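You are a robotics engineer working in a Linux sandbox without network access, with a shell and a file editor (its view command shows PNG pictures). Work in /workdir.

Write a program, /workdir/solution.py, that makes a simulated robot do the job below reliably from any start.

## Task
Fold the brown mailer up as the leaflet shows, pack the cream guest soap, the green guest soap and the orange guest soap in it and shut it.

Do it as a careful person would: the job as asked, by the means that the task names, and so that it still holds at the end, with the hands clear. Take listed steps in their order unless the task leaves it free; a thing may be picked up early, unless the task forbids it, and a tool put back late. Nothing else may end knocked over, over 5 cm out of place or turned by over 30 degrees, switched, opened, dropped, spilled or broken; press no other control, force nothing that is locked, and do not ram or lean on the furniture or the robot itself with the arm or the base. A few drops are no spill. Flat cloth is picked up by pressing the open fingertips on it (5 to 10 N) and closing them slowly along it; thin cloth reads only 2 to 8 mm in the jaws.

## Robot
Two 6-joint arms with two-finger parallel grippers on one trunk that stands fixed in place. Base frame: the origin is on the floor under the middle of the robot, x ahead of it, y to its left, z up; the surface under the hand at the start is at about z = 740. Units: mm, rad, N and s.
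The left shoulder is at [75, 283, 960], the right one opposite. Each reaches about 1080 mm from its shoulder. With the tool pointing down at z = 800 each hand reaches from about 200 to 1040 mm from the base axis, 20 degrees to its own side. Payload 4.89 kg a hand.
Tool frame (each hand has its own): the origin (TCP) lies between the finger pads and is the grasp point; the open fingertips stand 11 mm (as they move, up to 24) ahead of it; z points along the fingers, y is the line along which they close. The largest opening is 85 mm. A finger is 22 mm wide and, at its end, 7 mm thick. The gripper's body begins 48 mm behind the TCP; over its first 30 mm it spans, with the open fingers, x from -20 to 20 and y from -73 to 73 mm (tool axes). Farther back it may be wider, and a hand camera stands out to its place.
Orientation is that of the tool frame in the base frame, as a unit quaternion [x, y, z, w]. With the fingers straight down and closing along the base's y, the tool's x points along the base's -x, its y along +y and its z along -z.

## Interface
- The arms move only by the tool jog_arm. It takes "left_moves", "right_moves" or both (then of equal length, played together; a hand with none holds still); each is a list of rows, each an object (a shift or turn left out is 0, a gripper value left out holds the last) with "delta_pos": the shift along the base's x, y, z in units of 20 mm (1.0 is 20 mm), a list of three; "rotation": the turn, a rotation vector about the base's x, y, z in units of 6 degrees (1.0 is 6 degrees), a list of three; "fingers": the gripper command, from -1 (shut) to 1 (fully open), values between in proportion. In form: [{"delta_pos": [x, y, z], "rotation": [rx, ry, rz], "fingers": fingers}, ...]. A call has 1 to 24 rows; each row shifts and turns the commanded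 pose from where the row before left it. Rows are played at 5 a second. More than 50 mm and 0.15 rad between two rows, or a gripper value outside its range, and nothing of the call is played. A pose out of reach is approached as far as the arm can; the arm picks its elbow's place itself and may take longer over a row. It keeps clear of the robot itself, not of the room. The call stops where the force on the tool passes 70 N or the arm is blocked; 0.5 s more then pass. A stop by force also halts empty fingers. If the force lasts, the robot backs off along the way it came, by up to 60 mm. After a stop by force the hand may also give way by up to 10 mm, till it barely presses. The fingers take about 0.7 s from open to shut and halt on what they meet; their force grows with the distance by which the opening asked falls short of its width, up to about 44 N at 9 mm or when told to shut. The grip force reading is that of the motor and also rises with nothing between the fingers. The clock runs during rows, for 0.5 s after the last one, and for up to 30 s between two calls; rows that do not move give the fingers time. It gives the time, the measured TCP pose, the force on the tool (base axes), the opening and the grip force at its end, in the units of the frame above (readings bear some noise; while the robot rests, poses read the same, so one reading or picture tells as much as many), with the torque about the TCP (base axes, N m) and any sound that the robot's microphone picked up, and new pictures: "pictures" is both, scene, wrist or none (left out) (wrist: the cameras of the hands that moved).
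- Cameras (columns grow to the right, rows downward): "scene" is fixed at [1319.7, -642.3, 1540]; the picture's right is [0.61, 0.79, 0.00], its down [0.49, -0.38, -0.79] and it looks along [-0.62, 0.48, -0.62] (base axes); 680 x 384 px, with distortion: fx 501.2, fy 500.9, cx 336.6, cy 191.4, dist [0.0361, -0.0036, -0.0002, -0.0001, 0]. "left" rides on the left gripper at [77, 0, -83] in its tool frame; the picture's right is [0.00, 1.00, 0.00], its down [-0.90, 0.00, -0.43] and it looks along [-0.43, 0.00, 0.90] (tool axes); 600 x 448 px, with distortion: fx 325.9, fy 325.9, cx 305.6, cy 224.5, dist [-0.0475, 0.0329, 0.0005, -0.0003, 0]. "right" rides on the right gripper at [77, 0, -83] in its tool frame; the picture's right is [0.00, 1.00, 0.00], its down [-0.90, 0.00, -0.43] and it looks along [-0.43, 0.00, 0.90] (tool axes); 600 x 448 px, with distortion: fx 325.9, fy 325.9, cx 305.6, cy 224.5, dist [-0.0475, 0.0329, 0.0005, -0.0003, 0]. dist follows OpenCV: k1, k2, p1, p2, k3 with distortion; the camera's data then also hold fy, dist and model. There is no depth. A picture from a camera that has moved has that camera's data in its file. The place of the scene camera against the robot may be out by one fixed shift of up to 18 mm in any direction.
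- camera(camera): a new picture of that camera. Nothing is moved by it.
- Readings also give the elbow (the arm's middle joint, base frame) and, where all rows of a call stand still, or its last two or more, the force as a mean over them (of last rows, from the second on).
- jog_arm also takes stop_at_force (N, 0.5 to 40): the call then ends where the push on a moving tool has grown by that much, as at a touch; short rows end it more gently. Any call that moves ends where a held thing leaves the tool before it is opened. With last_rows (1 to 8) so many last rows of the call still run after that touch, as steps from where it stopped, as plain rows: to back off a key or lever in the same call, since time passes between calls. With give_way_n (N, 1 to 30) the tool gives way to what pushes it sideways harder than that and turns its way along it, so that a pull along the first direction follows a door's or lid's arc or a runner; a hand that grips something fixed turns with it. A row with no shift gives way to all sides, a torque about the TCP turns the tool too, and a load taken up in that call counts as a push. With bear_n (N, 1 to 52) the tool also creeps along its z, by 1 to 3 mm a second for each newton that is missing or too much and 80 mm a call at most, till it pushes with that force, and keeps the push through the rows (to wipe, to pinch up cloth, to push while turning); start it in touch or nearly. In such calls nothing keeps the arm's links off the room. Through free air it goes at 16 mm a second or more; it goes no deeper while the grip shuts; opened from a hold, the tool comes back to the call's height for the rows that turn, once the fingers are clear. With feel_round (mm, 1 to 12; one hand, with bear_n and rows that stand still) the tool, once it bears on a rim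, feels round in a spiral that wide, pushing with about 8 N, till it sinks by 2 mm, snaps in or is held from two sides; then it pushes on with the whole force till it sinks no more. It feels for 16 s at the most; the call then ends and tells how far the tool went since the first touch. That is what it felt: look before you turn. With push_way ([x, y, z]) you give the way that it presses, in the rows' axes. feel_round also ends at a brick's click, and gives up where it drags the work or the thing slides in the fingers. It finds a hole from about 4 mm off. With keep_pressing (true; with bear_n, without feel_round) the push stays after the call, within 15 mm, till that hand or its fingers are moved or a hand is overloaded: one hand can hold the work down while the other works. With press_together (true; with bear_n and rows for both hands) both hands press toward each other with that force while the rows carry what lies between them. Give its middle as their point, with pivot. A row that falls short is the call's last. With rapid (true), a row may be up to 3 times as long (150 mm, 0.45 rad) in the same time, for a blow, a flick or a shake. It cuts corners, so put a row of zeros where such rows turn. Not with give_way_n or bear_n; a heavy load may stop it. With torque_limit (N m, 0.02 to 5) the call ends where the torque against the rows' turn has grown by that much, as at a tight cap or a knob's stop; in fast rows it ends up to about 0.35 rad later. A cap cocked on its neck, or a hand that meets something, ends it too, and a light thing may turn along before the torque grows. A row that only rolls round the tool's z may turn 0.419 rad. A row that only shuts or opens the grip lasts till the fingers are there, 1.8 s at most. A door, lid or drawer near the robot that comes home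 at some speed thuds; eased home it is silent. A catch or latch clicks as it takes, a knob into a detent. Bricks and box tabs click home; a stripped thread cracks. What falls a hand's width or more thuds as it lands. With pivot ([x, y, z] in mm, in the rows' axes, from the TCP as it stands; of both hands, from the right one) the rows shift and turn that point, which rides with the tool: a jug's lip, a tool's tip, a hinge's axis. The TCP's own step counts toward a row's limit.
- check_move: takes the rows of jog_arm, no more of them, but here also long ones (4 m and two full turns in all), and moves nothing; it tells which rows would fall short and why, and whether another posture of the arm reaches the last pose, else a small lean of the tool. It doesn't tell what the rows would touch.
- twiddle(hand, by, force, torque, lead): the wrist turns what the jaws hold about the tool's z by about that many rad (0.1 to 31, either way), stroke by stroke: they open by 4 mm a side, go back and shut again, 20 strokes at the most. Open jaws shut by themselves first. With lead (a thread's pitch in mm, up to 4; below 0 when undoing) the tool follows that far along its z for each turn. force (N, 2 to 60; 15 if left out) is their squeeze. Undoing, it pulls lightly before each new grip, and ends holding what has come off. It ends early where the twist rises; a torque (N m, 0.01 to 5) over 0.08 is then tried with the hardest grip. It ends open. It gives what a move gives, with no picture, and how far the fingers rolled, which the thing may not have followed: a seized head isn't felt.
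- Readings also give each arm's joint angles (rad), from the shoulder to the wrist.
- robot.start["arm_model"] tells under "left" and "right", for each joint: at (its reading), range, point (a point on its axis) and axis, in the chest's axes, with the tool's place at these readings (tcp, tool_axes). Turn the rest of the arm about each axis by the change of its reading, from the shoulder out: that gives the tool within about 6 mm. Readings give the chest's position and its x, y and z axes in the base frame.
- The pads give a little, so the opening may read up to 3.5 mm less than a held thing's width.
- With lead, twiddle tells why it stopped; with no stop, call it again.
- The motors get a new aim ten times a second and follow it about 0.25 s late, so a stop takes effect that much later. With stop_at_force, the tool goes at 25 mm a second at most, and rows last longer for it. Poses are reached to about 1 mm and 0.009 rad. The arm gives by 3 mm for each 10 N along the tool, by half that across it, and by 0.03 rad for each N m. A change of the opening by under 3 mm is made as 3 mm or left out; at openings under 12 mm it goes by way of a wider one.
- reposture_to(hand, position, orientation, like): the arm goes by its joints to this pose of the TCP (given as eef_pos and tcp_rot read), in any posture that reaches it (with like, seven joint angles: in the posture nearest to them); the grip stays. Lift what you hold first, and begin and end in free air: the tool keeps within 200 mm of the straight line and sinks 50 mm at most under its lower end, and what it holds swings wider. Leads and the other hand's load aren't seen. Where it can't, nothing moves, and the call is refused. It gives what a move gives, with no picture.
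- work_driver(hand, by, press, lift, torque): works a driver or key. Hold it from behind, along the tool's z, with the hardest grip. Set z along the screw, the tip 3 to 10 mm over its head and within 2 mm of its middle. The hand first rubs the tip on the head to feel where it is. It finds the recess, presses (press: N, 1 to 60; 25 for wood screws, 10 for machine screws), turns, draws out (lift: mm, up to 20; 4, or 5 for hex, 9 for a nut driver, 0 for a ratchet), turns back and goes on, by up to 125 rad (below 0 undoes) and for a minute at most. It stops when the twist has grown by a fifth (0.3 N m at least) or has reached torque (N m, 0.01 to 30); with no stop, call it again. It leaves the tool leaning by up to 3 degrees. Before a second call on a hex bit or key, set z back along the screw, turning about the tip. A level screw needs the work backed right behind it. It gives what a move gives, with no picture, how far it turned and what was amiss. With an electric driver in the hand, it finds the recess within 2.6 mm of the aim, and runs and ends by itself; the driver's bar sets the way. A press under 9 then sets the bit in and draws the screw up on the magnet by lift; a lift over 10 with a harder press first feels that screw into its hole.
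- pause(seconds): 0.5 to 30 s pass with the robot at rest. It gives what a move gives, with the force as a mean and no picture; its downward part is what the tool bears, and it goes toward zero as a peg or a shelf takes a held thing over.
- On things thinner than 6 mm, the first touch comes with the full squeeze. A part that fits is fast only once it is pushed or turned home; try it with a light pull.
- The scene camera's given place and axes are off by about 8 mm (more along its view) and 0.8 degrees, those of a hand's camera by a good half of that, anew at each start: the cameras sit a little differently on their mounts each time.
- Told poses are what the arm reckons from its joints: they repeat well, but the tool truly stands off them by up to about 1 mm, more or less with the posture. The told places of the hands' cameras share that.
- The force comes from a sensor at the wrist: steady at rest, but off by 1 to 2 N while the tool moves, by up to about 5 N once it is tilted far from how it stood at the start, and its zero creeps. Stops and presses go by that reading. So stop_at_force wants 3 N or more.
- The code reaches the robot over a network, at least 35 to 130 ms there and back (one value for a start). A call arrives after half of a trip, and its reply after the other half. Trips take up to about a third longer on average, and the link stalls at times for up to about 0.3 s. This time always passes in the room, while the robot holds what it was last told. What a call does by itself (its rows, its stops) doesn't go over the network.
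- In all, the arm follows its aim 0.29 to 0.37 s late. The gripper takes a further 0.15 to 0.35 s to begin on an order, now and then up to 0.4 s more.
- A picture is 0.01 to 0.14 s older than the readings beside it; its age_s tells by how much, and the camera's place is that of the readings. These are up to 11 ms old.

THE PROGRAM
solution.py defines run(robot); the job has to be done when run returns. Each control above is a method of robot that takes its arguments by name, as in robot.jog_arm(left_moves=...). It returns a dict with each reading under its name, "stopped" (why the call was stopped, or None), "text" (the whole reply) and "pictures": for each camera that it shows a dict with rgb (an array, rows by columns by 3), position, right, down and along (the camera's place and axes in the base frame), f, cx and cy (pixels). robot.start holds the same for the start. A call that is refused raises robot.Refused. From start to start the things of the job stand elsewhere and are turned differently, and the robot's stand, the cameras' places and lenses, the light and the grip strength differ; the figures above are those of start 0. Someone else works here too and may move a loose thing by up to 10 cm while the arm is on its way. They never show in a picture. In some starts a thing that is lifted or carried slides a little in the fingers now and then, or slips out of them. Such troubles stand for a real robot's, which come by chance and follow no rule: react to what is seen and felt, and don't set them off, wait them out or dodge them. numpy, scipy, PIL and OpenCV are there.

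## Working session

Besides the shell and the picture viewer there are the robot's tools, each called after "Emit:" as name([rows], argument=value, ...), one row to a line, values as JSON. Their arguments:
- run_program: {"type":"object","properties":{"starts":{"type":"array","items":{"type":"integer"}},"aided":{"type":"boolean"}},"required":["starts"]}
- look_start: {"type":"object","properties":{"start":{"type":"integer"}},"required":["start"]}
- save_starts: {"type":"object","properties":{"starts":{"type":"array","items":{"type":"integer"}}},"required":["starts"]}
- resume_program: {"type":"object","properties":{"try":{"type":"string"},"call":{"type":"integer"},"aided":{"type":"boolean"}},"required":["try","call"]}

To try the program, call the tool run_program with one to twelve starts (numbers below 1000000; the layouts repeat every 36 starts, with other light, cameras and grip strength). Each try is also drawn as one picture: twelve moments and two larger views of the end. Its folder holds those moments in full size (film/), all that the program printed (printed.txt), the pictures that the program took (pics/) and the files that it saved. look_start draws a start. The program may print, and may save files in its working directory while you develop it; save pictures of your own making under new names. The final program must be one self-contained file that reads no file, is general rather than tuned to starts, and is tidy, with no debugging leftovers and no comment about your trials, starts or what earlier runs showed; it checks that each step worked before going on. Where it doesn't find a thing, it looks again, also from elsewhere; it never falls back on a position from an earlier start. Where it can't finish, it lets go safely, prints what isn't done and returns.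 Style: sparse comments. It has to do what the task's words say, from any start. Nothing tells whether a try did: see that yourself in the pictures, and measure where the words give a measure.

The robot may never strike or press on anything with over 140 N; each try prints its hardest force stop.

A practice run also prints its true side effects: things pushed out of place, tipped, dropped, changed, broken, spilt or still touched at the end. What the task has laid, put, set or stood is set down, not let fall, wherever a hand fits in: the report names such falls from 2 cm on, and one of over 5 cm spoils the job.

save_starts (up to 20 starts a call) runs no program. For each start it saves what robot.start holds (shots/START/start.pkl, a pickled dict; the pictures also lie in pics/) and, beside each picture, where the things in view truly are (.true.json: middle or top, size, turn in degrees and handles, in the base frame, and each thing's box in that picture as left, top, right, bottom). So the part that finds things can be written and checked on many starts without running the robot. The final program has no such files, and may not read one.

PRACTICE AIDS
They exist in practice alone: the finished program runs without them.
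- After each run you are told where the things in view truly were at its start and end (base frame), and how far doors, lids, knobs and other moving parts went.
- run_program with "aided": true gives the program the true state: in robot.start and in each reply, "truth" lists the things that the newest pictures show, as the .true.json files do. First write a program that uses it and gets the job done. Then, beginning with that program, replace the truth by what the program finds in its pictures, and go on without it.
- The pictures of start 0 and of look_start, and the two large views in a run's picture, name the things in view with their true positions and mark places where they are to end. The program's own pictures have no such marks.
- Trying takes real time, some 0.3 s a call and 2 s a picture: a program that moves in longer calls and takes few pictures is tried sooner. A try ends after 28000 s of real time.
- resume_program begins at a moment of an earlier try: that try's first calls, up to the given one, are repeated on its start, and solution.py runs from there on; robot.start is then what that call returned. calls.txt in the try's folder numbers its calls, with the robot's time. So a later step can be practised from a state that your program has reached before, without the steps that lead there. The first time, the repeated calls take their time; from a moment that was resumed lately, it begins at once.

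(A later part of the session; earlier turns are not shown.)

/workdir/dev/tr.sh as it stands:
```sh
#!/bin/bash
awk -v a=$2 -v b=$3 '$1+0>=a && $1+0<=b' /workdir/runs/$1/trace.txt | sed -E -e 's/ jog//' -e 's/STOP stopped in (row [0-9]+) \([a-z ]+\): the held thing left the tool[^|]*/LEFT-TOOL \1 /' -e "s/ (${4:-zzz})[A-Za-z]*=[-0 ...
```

```bash
cd /workdir; dev/tr.sh 063_start42 352 372 'L|R' 220; ls runs/063_start42/film runs/063_start42/pics | tail -22 | tr '\n' ' '
```

```text
352 t=902 l[9 102 53 -90 0 21] w48.4 F(-5 1 35) R[-44 -1 229 0 0 0] w0.0 F(-0 -0 -0)  | flap=25 front=90 back=90 d=[-1.7 -0.7  1. ]
353 t=904 l[9 102 53 -90 0 21] w48.4 F(-5 0 35) R[3 -0 169 0 -0 -0] w0.0 F(1 1 3)  | flap=78 lid=6 front=90 back=90 d=[-1.7 -0.7  1. ]
354 t=907 l[9 102 53 -90 0 21] w48.4 F(-4 1 35) R[-1 -1 166 90 -0 -0] w0.0 F(1 -0 3)  | flap=84 lid=5 front=90 back=90 d=[-1.7 -0.7  1. ]
355 t=910 l[9 102 52 -90 0 21] w48.4 F(-4 1 35) R[-29 -1 162 90 0 -0] w56.8 F(0 1 3)  | flap=81 lid=-5 front=90 back=88 d=[-1.7 -0.7  1. ]
356 t=915 l[6 102 52 -90 2 21] w45.2 F(-0 1 5) R[26 -3 76 90 11 -1] w62.9 F(3 -1 4)  LEFT-TOOL row 22 | flap=53 lid=55 front=90 d=[-17.7  -1.7  -8. ]
357 t=917 L[6 101 50 -90 2 21] w49.3 F(-12 2 35) r[26 -3 77 90 11 -1] w62.9 F(4 -1 4)  | flap=53 lid=54 front=90 d=[-17.7  -1.7  -8. ]
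358 t=919 l[7 103 52 -91 2 21] w45.2 F(-0 1 6) R[31 -4 68 89 7 -1] w62.1 F(5 -3 4)  LEFT-TOOL row 3 | flap=43 front=90 lid=62 d=[-21.7  -0.7 -11. ]
359 t=920 L[3 102 49 -90 1 21] w50.5 F(-15 4 33) r[31 -3 69 89 7 -1] w62.1 F(5 -4 4)  | flap=43 front=90 lid=61 d=[-21.7  -0.7 -11. ]
360 t=922 l[8 102 37 -90 -0 20] w45.5 F(0 2 1) R[23 -0 60 90 6 -0] w60.9 F(2 -2 3)  | flap=33 front=90 lid=65 d=[-42.7  -2.7  -8. ]
361 t=924 l[7 102 37 -90 -0 20] w44.7 F(-1 2 1) R[36 0 65 90 3 0] w58.0 F(1 -1 2)  LEFT-TOOL row 4 | flap=47 front=90 lid=70 d=[-45.7  -4.7  -7. ]
362 t=927 l[7 102 37 -90 -0 20] w44.7 F(-1 0 0) R[52 0 50 90 0 -0] w54.5 F(1 -1 1)  | flap=55 front=90 lid=81 d=[-56.7  -4.7  -6. ]
363 pau t=937 l[7 102 37 -90 -0 20] w44.7 F(-1 0 -0) r[52 0 50 90 0 -0] w54.5 F(0 -0 1)  | flap=55 front=90 lid=81 d=[-57.7  -4.7  -6. ]
364 t=938 l[7 102 37 -90 -0 20] w44.7 F(-1 -0 -0) R[51 -0 150 90 0 -0] w54.5 F(-1 0 -1)  | flap=46 front=90 lid=49 back=91 d=[-57.7  -4.7  -6. ]
365 t=940 L[7 133 157 -90 -0 20] w44.7 F(-1 -1 -1) r[52 0 150 90 0 -0] w54.5 F(-1 0 -2)  | flap=46 lid=49 front=90 d=[-57.7  -4.7  -6. ]
366 t=944 L[-23 574 238 -58 -0 0] w60.0 F(-0 -1 -1) r[52 -0 150 90 0 -0] w54.5 F(-1 0 -2)  | flap=46 lid=49 front=90 d=[-57.7  -4.7  -6. ]
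367 t=948 l[-22 574 240 -58 -0 0] w60.0 F(-0 -1 -0) R[47 0 246 0 16 0] w82.4 F(0 -0 0)  | flap=46 lid=49 front=90 d=[-57.7  -4.7  -6. ]
369 t=951 l[-23 574 240 -58 -0 0] w60.0 F(-0 -0 -1) R[-73 -0 306 0 -0 0] w82.4 F(0 -0 -0)  | flap=46 lid=49 back=91 front=90 d=[-57.7  -4.7  -6. ]
371 t=955 l[-54 579 240 -52 -0 -0] w60.0 F(-0 -1 -0) R[76 -312 338 68 0 0] w59.2 F(-1 1 -1)  | flap=46 lid=49 front=90 d=[-24.6   1.3   0.4]
341_left.json 341_left.png 343_left.json 343_left.png 345_left.json 345_left.png 348_left.json 348_left.png 362_left.json 362_left.png 377_right.json 377_right.png 379_right.json 379_right.png 395_right.json 395_right.png 397_right.json 397_right.png 420_right.json 420_right.png 422_right.json 422_right.png 
```

```bash
cd /workdir; for s in 50 37 39 40 42 43 44 45; do echo == $s; grep -E "^ +#.*(back=|front=)" runs/063_start$s/log.txt | head -6 | sed -E 's/.*err \[[^]]*\]//; s/\|.*//' | tr '\n' ';' | sed -E 's/(lid|flap)=[-0-9]+\([-+0-9]+\)//g; s/ +/ /g'; echo; done; dev/tr.sh 063_start50 91 143 'flap|lid|Lwing|Rwing|L[bf]' 200 | grep -v pau | awk 'NR%1==0' | cut -d' ' -f1,13- | head -48
```

```text
== 50
 back=48(+2) ; back=47(+3) front=88(+1) ; back=88(+2) front=86(-0) ; ; back=80(+3) front=82(+1) ; ;
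== 37
 back=56(+0) ; back=55(+1) front=86(+1) ; back=87(+3) front=86(+0) ; ; back=83(+2) front=82(+1) ; ;
== 39
 back=57(+0) ; back=56(+2) front=87(+1) ; back=87(+3) front=87(+1) ; ; back=84(+2) front=81(+1) ; ;
== 40
 back=56(+1) ; back=56(+2) front=87(+1) ; back=88(+3) front=87(+1) ; ; back=83(+2) front=81(+0) ; ;
== 42
 back=55(+1) ; back=55(+1) front=85(+1) ; back=88(+3) front=85(+1) ; ; back=84(+2) front=80(+1) ; ;
== 43
 back=55(+1) ; back=55(+1) front=86(+1) ; back=87(+3) front=86(+0) ; ; back=83(+2) front=82(+1) ; ;
== 44
 back=56(+1) ; back=55(+1) front=86(+1) ; back=87(+2) front=86(+1) ; ; back=84(+2) front=80(+1) ; back=88(+0) front=88(+2) ;
== 45
 back=55(+0) ; back=55(+1) front=87(+1) ; back=86(+2) front=86(+1) ; ; back=82(+2) front=82(+0) ; ;
92 R[4 -320 337 61 -0 -0] w59.7 F(1 1 -0)  | RfrontE=-17 d=[0.2 0.5 0.3]
93 R[-222 55 24 -0 -10 0] w0.0 F(1 -0 0)  | back=47 front=88 d=[0.2 0.5 0.3]
94 r[-221 55 19 -0 -10 0] w0.0 F(1 -0 0)  | back=47 front=88 d=[0.2 0.5 0.3]
95 r[-221 55 19 -0 -10 0] w0.0 F(1 -0 0)  | back=47 front=88 d=[0.2 0.5 0.3]
96 r[-221 54 19 -0 -10 0] w0.0 F(1 0 1)  | back=47 front=88 d=[0.2 0.5 0.3]
97 r[-221 55 19 -0 -10 0] w0.0 F(1 -0 1)  | back=47 front=88 d=[0.2 0.5 0.3]
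98 R[-101 55 20 -0 -10 0] w0.0 F(-1 0 0)  | back=74 front=88 d=[0.2 0.5 0.3]
99 R[-34 55 28 0 0 0] w0.0 F(-16 -2 20)  | back=142 front=88 d=[2.2 0.5 0.3]
101 R[-68 55 43 0 -10 -0] w0.0 F(1 0 -0)  | back=89 front=86 d=[2.2 0.5 0.3]
102 R[-150 20 269 0 -0 -0] w0.0 F(0 1 -1)  | back=88 front=86 d=[2.2 0.5 0.3]
103 r[-150 20 269 0 -0 -0] w0.0 F(0 0 -1)  LEFT-TOOL row 3 | back=88 front=86 d=[2.2 0.5 0.3]
104 r[-150 20 269 0 -0 -0] w0.0 F(0 1 -1)  | back=88 front=86 d=[2.2 0.5 0.3]
105 r[-150 20 269 0 -0 -0] w0.0 F(0 1 -1)  | back=88 RbackE=-12 front=86 d=[2.2 0.5 0.3]
106 R[45 -0 242 0 16 -0] w85.1 F(1 1 -0)  | front=86 back=88 RfrontE=-17 RbackE=-12 d=[2.2 0.5 0.3]
108 R[-74 -0 306 0 0 -0] w85.1 F(2 -0 -1)  | back=88 RbackE=-12 front=86 RfrontE=-17 d=[2.2 0.5 0.3]
110 R[0 -321 338 61 0 -0] w60.0 F(1 1 -0)  | RbackE=-12 RfrontE=-17 d=[ 1.4  0.1 -0.1]
111 R[56 28 37 90 -0 0] w45.2 F(1 -0 -0)  | front=86 back=87 RfrontE=-17 d=[ 1.4  0.1 -0.1]
112 R[56 28 37 90 -0 0] w2.7 F(1 -0 -1)  | front=90 back=86 RfrontE=-17 d=[-0.6  0.1 -0.1]
113 R[-9 187 34 91 -0 0] w2.7 F(1 0 -0)  | front=90 back=86 RfrontE=-17 d=[-62.6 160.1   0.9]
114 R[56 28 32 90 0 0] w44.1 F(0 -0 -0)  | front=88 back=86 RfrontE=-17 d=[-0.2  0.   0. ]
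115 R[56 27 120 90 0 0] w44.1 F(0 0 -1)  | front=88 back=86 RfrontE=-17 d=[-0.2  0.   0. ]
116 R[46 -1 245 0 16 0] w84.7 F(1 1 -1)  | front=88 back=86 RfrontE=-17 RbackE=-12 d=[-0.2  0.   0. ]
118 R[-74 -0 306 0 0 -0] w84.7 F(1 0 0)  | back=86 RbackE=-12 front=88 RfrontE=-17 d=[-0.2  0.   0. ]
120 R[58 -321 339 60 0 0] w59.3 F(1 0 -0)  | RfrontE=-17 RbackE=-12 d=[ 3.7  0.6 -0.5]
121 r[58 -321 331 60 0 0] w59.3 F(1 1 -1)  | front=88 back=80 RfrontE=-17 d=[ 3.7  0.6 -0.5]
122 r[58 -321 331 60 0 0] w59.3 F(1 1 -0)  | front=88 back=80 d=[ 3.7  0.6 -0.5]
123 r[58 -321 331 60 0 0] w59.3 F(1 1 -0)  | front=88 back=80 RfrontE=-17 d=[ 3.7  0.6 -0.5]
124 r[57 -321 331 60 0 0] w59.3 F(0 1 -0)  | front=88 back=80 RfrontE=-17 d=[ 3.7  0.6 -0.5]
125 R[-90 -139 22 110 0 -32] w0.0 F(1 2 2)  | RbackE=-12 front=88 back=80 d=[ 3.7  0.6 -0.5]
126 R[-29 -62 12 150 20 -5] w0.0 F(3 0 -1)  | RbackE=158 front=88 back=84 RfrontE=-17 d=[ 3.7  0.6 -0.5]
128 R[-11 -153 85 145 15 -20] w0.0 F(1 2 -2)  | front=88 back=84 RbackE=94 d=[ 3.7  0.6 -0.5]
129 R[86 -134 19 150 0 -0] w0.0 F(1 0 0)  | RfrontE=-14 front=88 back=84 d=[ 3.7  0.6 -0.5]
130 R[17 -66 9 150 5 -0] w0.0 F(0 -0 0)  | RfrontE=143 RbackE=94 front=85 back=84 d=[ 3.7  0.6 -0.5]
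132 R[24 -156 83 150 0 -10] w0.0 F(0 0 -1)  | front=82 back=84 RfrontE=84 d=[ 4.7  0.6 -0.5]
133 R[58 -321 325 60 -0 -0] w59.3 F(1 1 -1)  | front=82 back=84 RbackE=94 RfrontE=84 d=[ 4.7 -0.4 -0.5]
134 r[59 -320 330 60 -0 -0] w59.3 F(1 1 -1)  | front=82 back=81 RfrontE=84 d=[ 3.7  0.6 -0.5]
135 r[59 -320 330 60 -0 -0] w59.3 F(1 1 -1)  | RfrontE=84 RbackE=94 d=[ 3.7  0.6 -0.5]
136 R[46 -1 248 -0 16 0] w82.5 F(1 1 -1)  | front=82 RfrontE=84 back=80 RbackE=94 d=[ 3.7  0.6 -0.5]
138 R[-75 -1 306 -0 0 -0] w82.5 F(1 0 -1)  | back=80 RbackE=94 front=82 RfrontE=84 d=[ 3.7  0.6 -0.5]
140 R[56 -320 338 60 0 0] w59.3 F(1 1 -1)  | RfrontE=84 RbackE=94 d=[ 0.5  0.2 -0.2]
141 r[56 -320 330 60 0 0] w59.3 F(0 0 -1)  | front=82 back=80 RfrontE=84 RbackE=94 d=[ 0.5  0.2 -0.2]
142 r[56 -320 330 60 0 0] w59.3 F(1 0 -1)  | front=82 back=80 RbackE=94 RfrontE=84 d=[ 0.5  0.2 -0.2]
143 r[56 -320 330 60 0 0] w59.3 F(1 1 -1)  | front=82 back=80 RfrontE=84 RbackE=94 d=[ 0.5  0.2 -0.2]
```

```bash
cd /workdir; dev/tr.sh 063_start50 52 62 'L|R' 200; dev/tr.sh 063_start50 120 124 'L|R' 200; echo; dev/tr.sh 063_start43 52 60 'L|R' 200;  grep -n "fold_ears\[-1" -A5 runs/063_start43/trace.txt | cut -c1-170; grep SHORT runs/063_start50/log.txt
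```

```text
52 t=118 l[-2 73 6 -90 26 21] w0.0 F(-7 1 47) R[-231 14 19 90 0 -0] w60.8 F(1 0 -0)  | flap=52 d=[ 0.6 -0.3  0.1]
53 t=121 l[-2 73 6 -90 26 21] w0.0 F(-7 1 48) R[-219 15 25 90 -0 -0] w2.7 F(2 -2 1)  | flap=93 lid=-5 d=[ 0.6 -0.3  0.1]
54 t=126 l[-2 73 6 -90 26 21] w0.0 F(-6 1 46) R[19 14 169 90 34 0] w2.7 F(2 -1 6)  | flap=3 back=91 lid=31 d=[ 1.6 -0.3  0.1]
55 pau t=132 l[-1 73 6 -90 26 21] w0.0 F(-5 1 46) r[19 14 168 90 34 0] w3.0 F(1 -0 4)  | flap=3 back=91 lid=31 d=[ 1.6 -0.3  0.1]
56 t=134 l[-1 73 6 -90 26 21] w0.0 F(-6 1 47) R[-133 14 167 90 -11 0] w2.7 F(-3 1 6)  | flap=8 lid=29 back=42 d=[ 1.6 -0.3  0.1]
57 t=136 l[-1 73 6 -90 26 21] w0.0 F(-6 1 47) R[-131 15 162 90 -11 -0] w44.1 F(0 1 0)  | flap=19 lid=16 back=48 d=[ 1.6 -0.3  0.1]
58 t=137 l[-1 73 6 -90 26 21] w0.0 F(-6 1 47) R[-132 15 239 90 -11 0] w44.1 F(0 -0 -0)  | flap=19 back=48 lid=16 d=[ 1.6 -0.3  0.1]
59 t=139 L[36 106 108 -90 25 20] w0.0 F(-0 -1 0) r[-131 15 239 90 -11 -0] w44.1 F(1 -0 0)  | flap=19 lid=16 back=48 d=[ 1.6 -0.3  0.1]
60 t=143 L[-6 710 235 -60 0 0] w60.0 F(0 -1 -0) r[-131 15 239 90 -11 -0] w44.1 F(1 1 0)  | flap=19 lid=16 back=48 d=[ 1.6 -0.3  0.1]
61 t=148 l[-6 710 240 -60 0 0] w60.0 F(0 -0 -0) R[46 -0 244 -0 16 -0] w84.4 F(1 1 -1)  | flap=19 lid=16 back=48 d=[ 1.6 -0.3  0.1]
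120 t=294 l[68 552 240 -60 -0 0] w59.7 F(-0 1 -0) R[58 -321 339 60 0 0] w59.3 F(1 0 -0)  | flap=19 lid=13 d=[ 3.7  0.6 -0.5]
121 t=298 L[15 35 106 -90 7 6] w0.0 F(0 -0 0) r[58 -321 331 60 0 0] w59.3 F(1 1 -1)  | lid=13 flap=19 front=88 back=80 d=[ 3.7  0.6 -0.5]
122 t=300 L[5 35 15 -90 7 6] w0.0 F(-0 -0 0) r[58 -321 331 60 0 0] w59.3 F(1 1 -0)  | front=88 back=80 lid=13 flap=19 d=[ 3.7  0.6 -0.5]
123 t=301 L[5 35 3 -90 7 6] w0.0 F(-5 2 22) r[58 -321 331 60 0 0] w59.3 F(1 1 -0)  | front=88 back=80 lid=13 d=[ 3.7  0.6 -0.5]
124 t=302 L[5 35 3 -90 7 6] w0.0 F(-6 1 48) r[57 -321 331 60 0 0] w59.3 F(0 1 -0)  | front=88 back=80 lid=13 d=[ 3.7  0.6 -0.5]

52 t=115 l[0 74 6 -90 26 20] w0.0 F(-5 -1 46) R[-219 15 24 90 0 0] w2.9 F(-6 -1 2)  | flap=90 d=[ 0.6 -0.9 -0.7]
53 t=120 l[1 74 6 -90 27 20] w0.0 F(-2 -2 44) R[18 14 167 90 35 0] w3.2 F(-9 -4 -1)  | flap=10 lid=11 back=105 d=[ 2.6 -0.9  0.3]
54 pau t=126 l[2 74 6 -90 26 20] w0.0 F(1 -1 44) r[19 14 167 90 35 1] w3.2 F(-6 -4 -0)  | flap=10 lid=11 back=105 d=[ 3.6 -0.9  1.3]
55 t=128 l[1 74 7 -90 25 20] w0.0 F(-2 -0 45) R[-130 14 167 91 -11 0] w3.2 F(-2 -5 4)  | flap=16 back=63 d=[ 3.6 -0.9  1.3]
56 t=130 l[1 74 6 -90 25 20] w0.0 F(-3 -1 45) R[-129 16 163 90 -11 0] w44.2 F(-0 -0 0)  | flap=24 back=56 d=[ 3.6 -0.9  0.3]
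57 t=131 l[1 74 6 -90 25 20] w0.0 F(-2 -1 45) R[-130 15 240 90 -11 0] w44.2 F(0 0 -0)  | flap=24 back=56 d=[ 3.6 -0.9  0.3]
58 t=132 L[37 106 109 -90 25 20] w0.0 F(2 -2 -0) r[-129 16 239 90 -11 0] w44.2 F(-0 0 0)  | flap=24 back=55 d=[2.6 0.1 1.3]
59 t=137 L[-85 640 235 -60 -0 0] w60.2 F(1 -0 -0) r[-129 16 239 90 -11 0] w44.2 F(-0 0 0)  | flap=24 back=55 d=[2.6 0.1 1.3]
60 t=142 l[-85 640 240 -60 -0 0] w60.2 F(0 -0 -0) R[48 0 244 -0 16 -0] w82.6 F(0 -1 0)  | flap=24 back=55 d=[2.6 0.1 1.3]
108:fold_ears[-1]
109-120 jog t=288 L[15 36 105 -90 7 6] w0.0 F(1 -1 -0) r[59 -320 331 60 -0 -0] w60.2 F(0 0 -0)  | flap=25 Lwing=-4 front=86 back=85 LfrontE=-12 LbackE=-12 RfrontE=-12 d=[
110-121 jog t=290 L[5 35 14 -90 7 6] w0.0 F(0 -1 -0) r[59 -321 331 60 -0 -0] w60.2 F(-0 -0 -0)  | front=86 back=85 LfrontE=-12 LbackE=-12 Lwing=-4 RfrontE=-12 d=[ 0.1  1.
111-122 jog t=291 L[5 36 4 -90 7 6] w0.0 F(-5 1 24) r[59 -321 331 60 -0 -0] w60.2 F(0 -1 -0)  | front=86 back=85 LfrontE=-12 LbackE=-12 Lwing=-4 RfrontE=-12 d=[ 0.1  1.3 
112-123 jog t=292 L[5 36 3 -90 7 6] w0.0 F(-6 0 48) r[59 -321 331 60 -0 -0] w60.2 F(-0 -0 -1)  | front=86 back=85 LfrontE=-12 LbackE=-12 Lwing=-4 RfrontE=-12 d=[ 0.1  1.3
113-124 jog t=298 l[5 36 3 -90 7 6] w0.0 F(-6 0 48) R[-89 -139 22 110 -0 -32] w0.0 F(-0 0 1)  | RbackE=-12 front=86 back=85 LfrontE=-12 LbackE=-12 d=[ 1.1  1.3 -0. ]
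```

```bash
cd /workdir; for s in 37 43 45; do n=$(grep -A1 "fold_side\[-1" runs/063_start$s/trace.txt | tail -1 | cut -d' ' -f1); echo == $s; dev/tr.sh 063_start$s $((n+22)) $((n+38)) 'flap|lid|Lwing|Rwing|L[bf]' 220 | cut -d' ' -f1,13- | sed 's/d=.*//' | grep -v 'r\['; done
```

```text
== 37
167 R[-0 -103 67 180 0 0] w0.0 F(-1 -1 1)  | Rinner=34 Rtop=3 Router=87 front=82 RfrontE=89 RbackE=91 back=83 
168 R[1 -89 56 180 0 -0] w0.0 F(-3 0 22)  | Rtop=72 Rinner=37 Router=90 RfrontE=91 RbackE=91 front=82 back=82 
170 R[-0 -92 60 180 0 -0] w0.0 F(0 -1 1)  | Rtop=58 Rinner=29 Router=86 front=84 RbackE=89 RfrontE=89 back=84 
171 R[0 -104 55 180 0 -0] w59.6 F(-0 -0 1)  | Rtop=58 Rinner=34 Router=86 RfrontE=89 RbackE=90 front=84 back=84 
172 R[0 -104 46 180 0 -0] w59.6 F(-0 -0 2)  | Rtop=73 Rinner=50 Router=84 RfrontE=88 RbackE=89 front=84 back=84 
173 R[0 -81 44 180 -0 -0] w42.0 F(-0 -1 2)  | Rtop=69 Rinner=50 Router=87 RbackE=89 RfrontE=89 front=84 back=84 
174 R[-0 -82 31 180 0 0] w35.1 F(1 -0 2)  | Rtop=77 Rinner=57 Router=89 RbackE=92 RfrontE=89 front=83 back=84 
175 R[0 -88 20 180 -0 -0] w23.2 F(0 -0 -1)  LEFT-TOOL row 5 | Rinner=74 Rtop=86 Router=89 RbackE=90 RfrontE=89 front=84 back=84 
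177 R[0 -87 16 180 -0 -0] w22.8 F(1 -0 3)  | Rinner=73 Router=89 Rtop=88 RbackE=89 RfrontE=89 front=84 back=84 
178 R[0 -94 16 180 -0 0] w9.2 F(0 1 6)  | Rinner=110 Router=90 Rtop=71 RbackE=90 RfrontE=90 front=84 back=84 
179 R[1 -94 11 180 -0 0] w9.2 F(-1 -2 21) heard: click, click | Rinner=100 Router=90 Rtop=81 RbackE=90 RfrontE=90 front=86 back=86 
180 R[0 -94 11 180 0 0] w37.9 F(0 0 1)  | Rinner=99 Router=90 Rtop=80 RbackE=90 RfrontE=90 front=88 back=88 
181 R[0 -149 131 180 0 0] w37.9 F(0 0 0)  | front=88 back=88 Rtop=80 Rinner=99 
182 R[109 -318 328 60 -0 -0] w60.1 F(-0 0 0)  | front=88 back=88 Rinner=99 RfrontE=90 Rtop=80 
== 43
162 R[-1 -104 68 180 -0 -0] w0.0 F(-0 -1 1)  | Rinner=34 Rtop=3 front=82 Router=86 RfrontE=89 RbackE=90 back=83 
163 R[-1 -90 56 180 -0 -0] w0.0 F(-4 2 24)  | Rtop=73 Rinner=37 Router=89 RbackE=90 RfrontE=89 front=82 back=83 
165 R[-1 -92 61 180 0 -0] w0.0 F(0 -1 0)  | Rinner=28 Rtop=60 Router=82 front=84 RbackE=89 RfrontE=88 back=84 
166 R[-1 -105 56 180 -0 -0] w60.2 F(0 0 0)  | Rtop=61 Rinner=37 Router=77 front=84 RbackE=89 RfrontE=87 back=84 
167 R[-2 -104 47 180 -0 -1] w60.8 F(-2 1 7)  | Rtop=58 Rinner=62 Router=80 RbackE=93 RfrontE=88 front=84 back=84 
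168 R[-1 -81 44 180 0 -0] w41.6 F(1 -0 -0)  | Rtop=69 Rinner=50 Router=86 RbackE=90 RfrontE=89 front=84 back=86 
169 R[-2 -82 31 180 -0 0] w34.9 F(0 -1 2)  | Rtop=81 Rinner=54 Router=89 RbackE=90 RfrontE=89 front=84 back=86 
170 R[-2 -87 15 180 0 0] w23.7 F(1 0 1)  | Rinner=69 Router=89 Rtop=92 RbackE=89 RfrontE=89 front=84 back=86 
171 R[-2 -94 16 180 0 -0] w9.3 F(-2 -1 4)  | Rinner=110 Router=90 Rtop=71 RbackE=90 RfrontE=90 front=84 back=86 
172 R[-1 -94 14 180 -0 0] w9.6 F(-6 -4 30) heard: click, click | Rinner=99 Router=90 Rtop=82 RbackE=90 RfrontE=90 front=87 back=87 
173 R[-2 -94 14 180 -0 0] w38.4 F(-0 1 1)  | Rinner=98 Router=90 Rtop=82 RbackE=90 RfrontE=90 front=88 back=88 
174 R[-1 -149 130 180 -0 -0] w38.4 F(-0 1 -0)  | front=88 back=88 Rtop=82 Rinner=98 
175 R[59 -319 327 60 -0 -0] w58.2 F(-0 -0 -0)  | front=88 back=88 Rinner=98 RfrontE=90 Rtop=82 
178 R[47 1 248 -0 16 -0] w82.9 F(0 -1 1)  | Rtop=82 front=88 RfrontE=90 Rinner=98 back=88 Router=90 
== 45
163 R[-0 -105 68 180 -0 0] w0.0 F(0 -2 2)  | Rinner=45 Rtop=3 front=82 Router=82 RbackE=90 RfrontE=88 back=82 
164 R[0 -91 56 180 -0 -0] w0.0 F(-3 -2 22)  | Rtop=75 Rinner=39 Router=83 RbackE=89 RfrontE=89 front=82 back=82 
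166 R[-0 -92 61 180 -0 0] w0.0 F(-0 -1 1)  | Rtop=56 Rinner=34 Router=82 front=83 RbackE=88 RfrontE=88 back=83 
167 R[0 -105 56 180 -0 -0] w60.0 F(-0 -1 1)  | Rtop=56 Rinner=47 Router=72 RbackE=88 RfrontE=86 front=83 back=83 
168 R[-1 -103 50 180 -0 -1] w61.2 F(-0 2 12)  | Rtop=48 Rinner=70 Router=75 RbackE=94 RfrontE=87 front=83 back=84 
169 R[0 -81 46 180 0 -0] w41.5 F(-1 -1 5)  | Rtop=50 Rinner=68 Router=88 RbackE=116 RfrontE=89 front=83 back=90 
170 R[-0 -83 31 180 0 -0] w35.3 F(1 -0 1)  | Rtop=65 Rinner=74 Router=86 RbackE=91 RfrontE=89 front=83 back=87 
171 R[-0 -88 15 180 0 -0] w24.0 F(-1 0 1)  | Rinner=81 Router=88 Rtop=81 RbackE=89 RfrontE=89 front=83 back=86 
172 R[-0 -93 15 180 -0 -0] w9.6 F(-2 4 1)  | Rinner=110 Router=90 Rtop=70 RbackE=90 RfrontE=90 front=83 back=86 
173 R[-0 -93 15 180 -0 -0] w9.6 F(-6 0 32)  | Rinner=108 Router=90 Rtop=72 RbackE=90 RfrontE=90 front=83 back=86 
174 R[1 -93 10 180 -0 -0] w9.6 F(-7 -1 36) heard: click, click | Rinner=98 Router=90 Rtop=82 RbackE=90 RfrontE=90 front=87 back=87 
175 R[-0 -95 11 180 0 0] w38.4 F(-0 -1 0)  | Router=90 Rinner=98 Rtop=81 RbackE=90 RfrontE=90 front=88 back=87 
176 R[-1 -150 131 180 -0 -0] w38.4 F(-0 -1 0)  | front=88 back=88 Rtop=81 Rinner=98 
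177 R[82 -320 327 59 0 -0] w59.3 F(-0 -0 0)  | front=88 back=88 Rinner=98 RfrontE=90 Rtop=81 
```

```bash
cd /workdir; for r in runs/058* runs/061* runs/063*; do n=$(grep -A12 "raise_back_wall" $r/trace.txt | grep pau | head -1 | cut -d' ' -f1); [ -n "$n" ] && for k in 2 1; do dev/tr.sh ${r#runs/} $((n-k)) $((n-k)) 'L|R' 220 | cut -d' ' -f9- | sed 's/d=\[/[/' | tr '\n' ' '; done; echo; done | sed -E 's/ +/ /g'
```

```text
w0.0 F(-7 0 47) R[-219 14 25 90 -0 -0] w2.8 F(1 1 1) | flap=89 [0.2 1. 0.3] w0.0 F(-3 -2 46) R[17 13 167 91 34 0] w2.8 F(-5 -1 -2) | flap=10 lid=7 back=107 [ 2.2 -0. 1.3] 
w0.0 F(-7 1 49) R[-218 14 25 90 -0 0] w3.2 F(1 -1 3) | flap=89 [ 0.8 -0.9 -0.2] w0.0 F(-2 -1 47) R[17 13 168 90 35 0] w3.2 F(-7 -6 4) | flap=10 lid=12 back=104 [ 1.8 -0.9 -0.2] 

w0.0 F(-9 -1 46) R[-219 15 24 90 -0 0] w3.2 F(1 -1 1) | flap=89 [ 0.4 -2.3 -1.3] w0.0 F(-6 -1 44) R[16 13 167 90 35 0] w3.2 F(-7 -5 5) | flap=10 lid=12 back=104 [ 1.4 -2.3 -0.3] 
w0.0 F(-12 2 46) R[-218 16 25 90 -0 -0] w2.8 F(2 0 1) | flap=89 [1.1 0.2 0.2] w0.0 F(-6 -1 44) R[17 15 168 90 35 0] w3.2 F(-9 2 2) | flap=10 lid=10 back=105 [ 3.1 -0.8 0.2] 
w0.0 F(-7 2 47) R[-218 15 25 90 -1 0] w2.9 F(3 -2 1) | flap=89 [1.5 0.6 0. ] w0.0 F(-4 -0 45) R[17 13 168 90 34 -0] w2.9 F(-6 -1 2) | flap=10 lid=9 back=105 [ 2.5 -0.4 0. ] 
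w0.0 F(-7 2 43) R[-219 16 25 90 -0 -0] w2.8 F(3 -1 1) | flap=89 [0.7 1.1 0.4] w0.0 F(-3 -2 40) R[16 16 168 90 35 -0] w2.8 F(-7 0 -2) | flap=10 lid=10 back=105 [1.7 0.1 0.4] 
w0.0 F(-8 2 46) R[-219 14 25 90 -0 0] w3.2 F(-3 -2 2) | flap=90 [ 0.7 0.7 -0. ] w0.0 F(-1 -1 44) R[18 13 168 90 35 0] w3.2 F(-9 -4 1) | flap=10 lid=12 back=104 [ 2.7 -0.3 1. ] 
w0.0 F(-5 1 46) R[-219 15 25 90 -0 0] w3.2 F(2 2 2) | flap=89 [ 0.8 -0.9 -0.3] w0.0 F(-2 -0 45) R[16 13 168 90 35 0] w2.8 F(-5 -4 1) | flap=10 lid=10 back=104 [ 1.8 -0.9 -0.3] 
w0.0 F(-10 1 48) R[-219 15 25 90 -0 -0] w2.7 F(2 -1 3) | flap=89 [ 0.6 -1.6 0.4] w0.0 F(-4 -1 48) R[17 15 168 91 34 0] w3.0 F(-7 -0 -1) | flap=10 lid=8 back=106 [ 2.6 -1.6 0.4] 
w0.0 F(-7 1 43) R[-219 14 24 90 -0 0] w3.2 F(-1 0 2) | flap=90 [ 0.6 -0.8 0. ] w0.0 F(-3 -0 40) R[17 13 167 90 35 -0] w3.2 F(-8 -3 2) | flap=10 lid=11 back=105 [ 1.6 -1.8 0. ] 
w0.0 F(-8 4 44) R[-218 16 24 90 -0 -0] w2.9 F(-1 0 1) | flap=90 [ 1.7 -0.7 0.1] w0.0 F(-4 1 42) R[18 15 167 90 35 0] w2.9 F(-8 -1 3) | flap=10 lid=12 back=104 [ 2.7 -0.7 0.1] 
w0.0 F(-5 -1 46) R[-219 15 24 90 0 0] w2.9 F(-6 -1 2) | flap=90 [ 0.6 -0.9 -0.7] w0.0 F(-2 -2 44) R[18 14 167 90 35 0] w3.2 F(-9 -4 -1) | flap=10 lid=11 back=105 [ 2.6 -0.9 0.3] 
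w0.0 F(-7 3 43) R[-218 13 25 90 0 0] w3.2 F(-3 0 2) | flap=90 [ 1.7 -0.4 -0. ] w0.0 F(-3 1 41) R[18 12 168 90 35 0] w2.8 F(-7 -2 0) | flap=10 lid=10 back=105 [ 2.7 -1.4 -0. ] 
w0.0 F(-8 1 45) R[-219 14 25 90 -0 0] w3.1 F(-3 -0 2) | flap=90 [ 1.2 -0.8 -0. ] w0.0 F(-3 -1 43) R[17 13 168 90 35 0] w2.9 F(-9 -8 -1) | flap=10 lid=10 back=105 [ 3.2 -1.8 1. ] 
w0.0 F(-7 1 48) R[-219 15 25 90 -0 -0] w2.7 F(2 -2 1) | flap=93 lid=-5 [ 0.6 -0.3 0.1] w0.0 F(-6 1 46) R[19 14 169 90 34 0] w2.7 F(2 -1 6) | flap=3 back=91 lid=31 [ 1.6 -0.3 0.1] 
```

```bash
cd /workdir; dev/tr.sh 063_start39 219 262 'flap|lid|Lwing|Rwing|R[a-z]' 240 | sed -E 's/ t=[0-9]+//; s/d=\[/[/' | cut -c1-200
```

```text
219 l[61 563 239 -60 0 0] w60.0 F(-0 -1 1) R[6 -34 3 90 7 -6] w0.0 F(-3 -1 22)  | front=89 back=89 LfrontE=92 LbackE=89 [-1.1 -0.6 -0.3]
220 l[61 562 239 -60 0 0] w60.0 F(0 -1 1) R[6 -34 3 90 7 -6] w0.0 F(-4 -5 32)  | front=89 back=89 LfrontE=92 LbackE=89 [-1.1 -0.6 -0.3]
221 L[2 228 75 -90 0 0] w0.0 F(1 -0 -0) r[6 -34 3 90 7 -6] w0.0 F(-4 -4 32)  | front=89 back=89 [-1.1 -0.6  0.7]
222 L[1 228 9 -90 0 0] w0.0 F(0 -0 -0) r[6 -33 3 90 7 -6] w0.0 F(-4 -4 33)  | front=89 back=89 [-1.1 -0.6  0.7]
223 L[2 226 3 -90 0 0] w0.0 F(1 -1 1) r[6 -33 3 90 7 -6] w0.0 F(-3 -4 32)  | front=89 back=89 [-1.1 -0.6  0.7]
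224 L[2 219 0 -90 -0 -1] w0.0 F(-0 19 8) r[6 -33 3 90 7 -6] w0.0 F(-3 -5 32)  | front=89 back=89 [-1.1 -0.6  0.7]
225 L[2 211 25 -90 0 -1] w0.0 F(-2 20 8) r[6 -35 3 90 7 -5] w0.0 F(-2 -7 32)  | Linner=17 front=89 back=89 Ltop=12 [-1.1 -2.6  0.7]
226 L[1 228 28 -90 0 0] w0.0 F(-0 -1 1) r[6 -35 3 90 7 -6] w0.0 F(-3 -7 32)  | front=89 Linner=4 back=89 [-1.1 -2.6  0.7]
227 L[2 227 3 -90 0 0] w0.0 F(0 -1 0) r[6 -35 3 90 7 -6] w0.0 F(-3 -6 33)  | Linner=4 front=89 back=89 [-1.1 -2.6  0.7]
228 L[2 225 -0 -90 0 0] w0.0 F(-1 -0 4) r[6 -35 4 90 7 -6] w0.0 F(-0 -1 3)  STOP stopped in row 5 (left hand): the force on the tool passed its limit at 70 N (the readings | Linner=4 front=89 back=89 
229 l[2 225 0 -90 0 0] w0.0 F(0 -0 1) R[6 -35 3 90 7 -6] w0.0 F(-4 -1 37)  | Linner=4 front=89 back=89 [-1.1 -2.6  0.7]
230 L[2 226 148 -90 -0 0] w0.0 F(-1 -1 -1) r[6 -35 3 90 7 -6] w0.0 F(-3 -1 36)  | front=89 back=89 LfrontE=92 LbackE=89 [-1.1 -2.6  0.7]
231 l[2 226 149 -90 0 0] w0.0 F(0 -1 -0) R[23 -51 137 90 7 -6] w0.0 F(-0 -1 -0)  | front=89 back=89 [-1.1 -3.6  0.7]
232 L[58 563 235 -60 0 -0] w59.7 F(0 -0 0) r[23 -51 137 90 7 -6] w0.0 F(-1 -1 1)  | front=89 back=89 [-1.1 -3.6  0.7]
233 l[58 563 240 -60 0 -0] w59.7 F(-0 -0 1) R[47 0 241 0 16 -0] w84.7 F(-0 -2 0)  | front=89 LfrontE=92 back=89 [-1.1 -3.6  0.7]
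235 l[58 563 240 -60 0 -0] w59.7 F(-0 -0 -0) R[-72 -1 304 0 0 -0] w84.7 F(0 -1 -0)  | back=89 LbackE=89 front=89 [-1.1 -3.6  0.7]
237 l[59 565 240 -60 0 -0] w59.7 F(0 -0 -0) R[53 -321 337 59 -0 -0] w59.7 F(-0 -0 0)  | [-1.6 -1.3  0.5]
238 l[59 565 240 -60 0 -0] w59.7 F(0 0 0) R[48 -0 246 0 16 0] w82.8 F(-1 -1 -0)  | front=89 LfrontE=92 back=89 [-1.6 -1.3  0.5]
240 l[59 565 240 -60 0 -0] w59.7 F(0 -1 1) R[-73 -1 304 0 0 0] w82.8 F(0 -1 0)  | back=89 LbackE=89 front=89 [-1.6 -1.3  0.5]
242 l[59 565 240 -60 0 -0] w59.7 F(0 -0 1) R[53 -322 336 59 -0 -0] w59.3 F(-1 -0 -0)  | [-1.7 -1.3  0.5]
243 l[59 565 240 -60 0 -0] w59.7 F(0 -1 1) R[16 -37 103 90 7 -6] w0.0 F(-0 -0 1)  | front=89 back=89 LfrontE=92 [-1.6 -1.3  0.5]
244 l[59 565 240 -60 0 -0] w59.7 F(0 -1 1) R[5 -36 12 90 7 -6] w0.0 F(-0 -0 1)  | front=89 back=89 LfrontE=92 LbackE=89 [-1.6 -1.3  0.5]
245 l[58 565 240 -60 0 -0] w59.7 F(-0 -1 1) R[5 -36 3 90 7 -5] w0.0 F(-6 -3 26)  | front=89 back=89 LfrontE=92 LbackE=89 [-1.6 -1.3  0.5]
246 l[58 565 240 -60 0 -0] w59.7 F(-0 -1 1) R[5 -36 3 90 7 -6] w0.0 F(-6 -3 35)  | front=89 back=89 LfrontE=92 LbackE=89 [-1.6 -1.3  0.5]
247 L[-2 229 75 -90 -0 0] w0.0 F(0 -0 1) r[5 -36 3 90 7 -6] w0.0 F(-5 -3 35)  | front=89 back=89 Linner=4 [-0.6 -1.3  0.5]
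248 L[-2 229 10 -90 -0 0] w0.0 F(-0 -1 2) r[5 -36 3 90 7 -6] w0.0 F(-5 -3 35)  | Linner=4 front=89 back=89 [-0.6 -1.3  0.5]
249 L[-2 227 4 -90 -0 0] w0.0 F(0 -0 1) r[5 -36 3 90 7 -6] w0.0 F(-5 -3 35)  | Linner=4 front=89 back=89 [-0.6 -1.3  0.5]
250 L[-1 219 0 -90 -0 -1] w0.0 F(0 18 4) r[6 -36 3 90 7 -6] w0.0 F(-5 -4 34)  | Linner=4 front=89 back=89 [-0.6 -1.3  0.5]
251 L[-1 210 26 -90 -0 -1] w0.0 F(-3 16 8) r[6 -37 3 90 7 -5] w0.0 F(-4 -6 34)  | Linner=23 front=89 Ltop=11 back=89 [-0.6 -1.3  0.5]
252 L[-2 229 30 -90 -0 0] w0.0 F(0 -1 -0) r[6 -37 3 90 7 -5] w0.0 F(-4 -5 35)  | front=89 Linner=8 back=89 [-0.6 -1.3  0.5]
253 L[-1 228 4 -90 -0 0] w0.0 F(-1 -1 1) r[6 -37 3 90 7 -5] w0.0 F(-5 -5 35)  | Linner=8 front=89 back=89 [-0.6 -1.3  0.5]
254 L[-2 218 0 -90 -0 -0] w0.0 F(-1 15 4) r[6 -37 3 90 7 -5] w0.0 F(-4 -6 34)  | Linner=8 front=89 back=89 [-0.6 -1.3  0.5]
255 L[-2 157 41 -90 -0 0] w0.0 F(-1 1 1) r[6 -37 3 90 7 -5] w0.0 F(-4 -5 34)  | Linner=92 Ltop=12 front=89 Louter=5 back=89 LbackE=89 [-0.6 -1.3  0.5]
256 pau l[-2 157 41 -90 -0 0] w0.0 F(-1 1 1) r[6 -37 3 90 7 -5] w0.0 F(-4 -5 34)  | Linner=93 Ltop=11 front=89 Louter=6 back=89 LbackE=89 [-0.6 -1.3  0.5]
257 L[-2 226 79 -90 -0 0] w0.0 F(-0 -0 -0) r[6 -37 3 90 7 -5] w0.0 F(-3 -5 34)  | front=89 back=89 Linner=52 [-0.6 -1.3  0.5]
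258 L[-2 173 15 -180 0 -0] w65.4 F(-0 -0 1) r[6 -37 3 90 7 -6] w0.0 F(-4 -4 35)  | Linner=52 front=89 back=89 LbackE=89 [-0.6 -1.3  0.5]
259 L[-2 157 35 -180 -0 0] w3.0 F(-1 -4 -0) r[6 -37 3 90 7 -6] w0.0 F(-3 -4 34)  | Linner=82 Ltop=6 front=89 LbackE=89 back=89 [-0.6 -1.3  0.5]
260 L[-2 96 87 -180 -0 -0] w3.0 F(2 2 -8) r[6 -37 3 90 7 -6] w0.0 F(-4 -4 35)  | Linner=2 Ltop=-2 front=89 back=89 Louter=90 [-0.6 -1.3  0.5]
261 pau l[-2 96 87 -180 -0 -0] w3.0 F(1 3 -8) r[6 -36 3 90 7 -6] w0.0 F(-4 -4 35)  | Linner=2 Ltop=-2 front=89 back=89 Louter=90 [-0.6 -1.3  0.5]
262 L[-2 106 79 -180 -0 -0] w50.2 F(-0 -0 1) r[6 -36 3 90 7 -6] w0.0 F(-3 -4 34)  | Linner=25 front=89 back=89 Louter=61 [-0.6 -1.3  0.5]
```

```bash
cd /workdir; dev/tr.sh 063_start50 28 53 'L|R' 200 | sed -E 's/ t=[0-9]+//; s/d=\[/[/' | cut -c1-170; ls runs/063_start50/film
```

```text
28 l[-149 60 6 -45 -1 31] w0.0 F(6 0 39) R[-273 39 -0 0 1 0] w0.0 F(-14 -1 8)  | flap=7 [4.7 1.1 1. ]
29 l[-149 60 6 -45 -1 31] w0.0 F(5 0 40) R[-232 40 38 0 0 -0] w0.0 F(-3 0 2)  | flap=85 [4.7 1.1 1. ]
30 l[-149 60 6 -45 -1 31] w0.0 F(5 1 39) R[-282 40 79 0 0 -0] w0.0 F(-0 0 -1)  | flap=41 [4.7 1.1 1. ]
31 l[-149 60 6 -45 -1 31] w0.0 F(5 0 40) R[-230 35 14 90 0 0] w60.0 F(0 1 0)  | flap=41 [4.7 1.1 1. ]
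32 l[-149 60 6 -45 -1 31] w0.0 F(4 1 40) R[-216 35 26 90 -1 -0] w3.0 F(5 1 -0)  | flap=88 [4.7 1.1 1. ]
33 L[-155 108 104 -45 -0 30] w0.0 F(-0 -1 -1) r[-217 35 20 90 -0 -0] w2.7 F(-0 -1 6)  | flap=90 [ 2.7  0.1 -0. ]
34 L[-309 770 235 -60 0 0] w59.7 F(0 -1 0) r[-217 35 20 90 -0 -0] w2.7 F(0 -1 6)  | flap=90 [ 2.7  0.1 -0. ]
35 l[-309 770 240 -60 0 0] w59.7 F(-0 -0 0) R[-491 50 20 90 -0 -0] w2.7 F(3 -0 2)  | flap=90 [-271.3   15.1   -0. ]
36 l[-309 770 240 -60 0 0] w59.7 F(0 -1 0) R[-539 95 20 90 -0 -0] w2.7 F(0 -0 -0)  | flap=90 [-319.3   59.1   -0. ]
37 l[10 710 240 -60 0 0] w59.7 F(0 -0 0) R[-219 34 17 90 -0 0] w44.1 F(1 0 -0)  | flap=52 [14.7 -1.9  0. ]
38 l[10 710 240 -60 0 0] w59.7 F(0 -1 0) R[-219 35 119 90 0 0] w44.1 F(1 0 0)  | flap=52 [14.7 -1.9  0. ]
39 l[10 710 240 -60 0 0] w59.7 F(0 -0 0) R[10 -320 326 60 0 0] w60.8 F(0 0 -0)  |  [14.7 -1.9  0. ]
40 L[-172 -0 282 0 0 0] w84.7 F(-0 0 0) r[10 -320 329 60 0 0] w60.8 F(1 -0 -1)  | flap=52 [14.7 -1.9  0. ]
42 L[-97 39 290 -90 0 0] w84.7 F(-0 -0 0) r[10 -320 329 60 0 0] w60.8 F(1 -0 -1)  | flap=52 [14.7 -1.9  0. ]
44 L[-97 -41 290 -270 0 0] w84.7 F(0 0 1) r[10 -320 329 60 0 0] w60.8 F(1 -0 -1)  | flap=52 [14.7 -1.9  0. ]
45 L[-97 -41 290 90 0 0] w84.7 F(0 0 0) r[10 -320 329 60 0 0] w60.8 F(1 -1 -0)  | flap=52 [14.7 -1.9  0. ]
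47 L[-5 60 302 -63 21 17] w11.0 F(-0 -0 1) r[-3 -319 330 60 0 0] w60.8 F(1 0 -0)  |  [ 0.6 -0.3  0.1]
48 L[7 74 100 -90 25 20] w0.0 F(1 -1 1) r[-3 -319 329 60 0 0] w60.8 F(2 0 -0)  |  [ 0.6 -0.3  0.1]
49 L[-2 73 14 -90 25 20] w0.0 F(-0 -0 1) r[-3 -319 329 60 0 0] w60.8 F(1 0 -0)  |  [ 0.6 -0.3  0.1]
50 L[-2 73 6 -90 26 20] w0.0 F(-7 3 30) r[-4 -318 330 60 0 0] w60.8 F(2 1 -1)  |  [ 0.6 -0.3  0.1]
51 L[-2 74 6 -90 26 20] w0.0 F(-10 2 47) r[-4 -318 330 60 -0 0] w60.8 F(1 1 -0)  |  [ 0.6 -0.3  0.1]
52 l[-2 73 6 -90 26 21] w0.0 F(-7 1 47) R[-231 14 19 90 0 -0] w60.8 F(1 0 -0)  | flap=52 [ 0.6 -0.3  0.1]
53 l[-2 73 6 -90 26 21] w0.0 F(-7 1 48) R[-219 15 25 90 -0 -0] w2.7 F(2 -2 1)  | flap=93 lid=-5 [ 0.6 -0.3  0.1]
00_0s.png
01_28s.png
02_53s.png
03_89s.png
04_121s.png
05_163s.png
06_212s.png
07_263s.png
08_337s.png
09_473s.png
10_589s.png
11_711s.png
```

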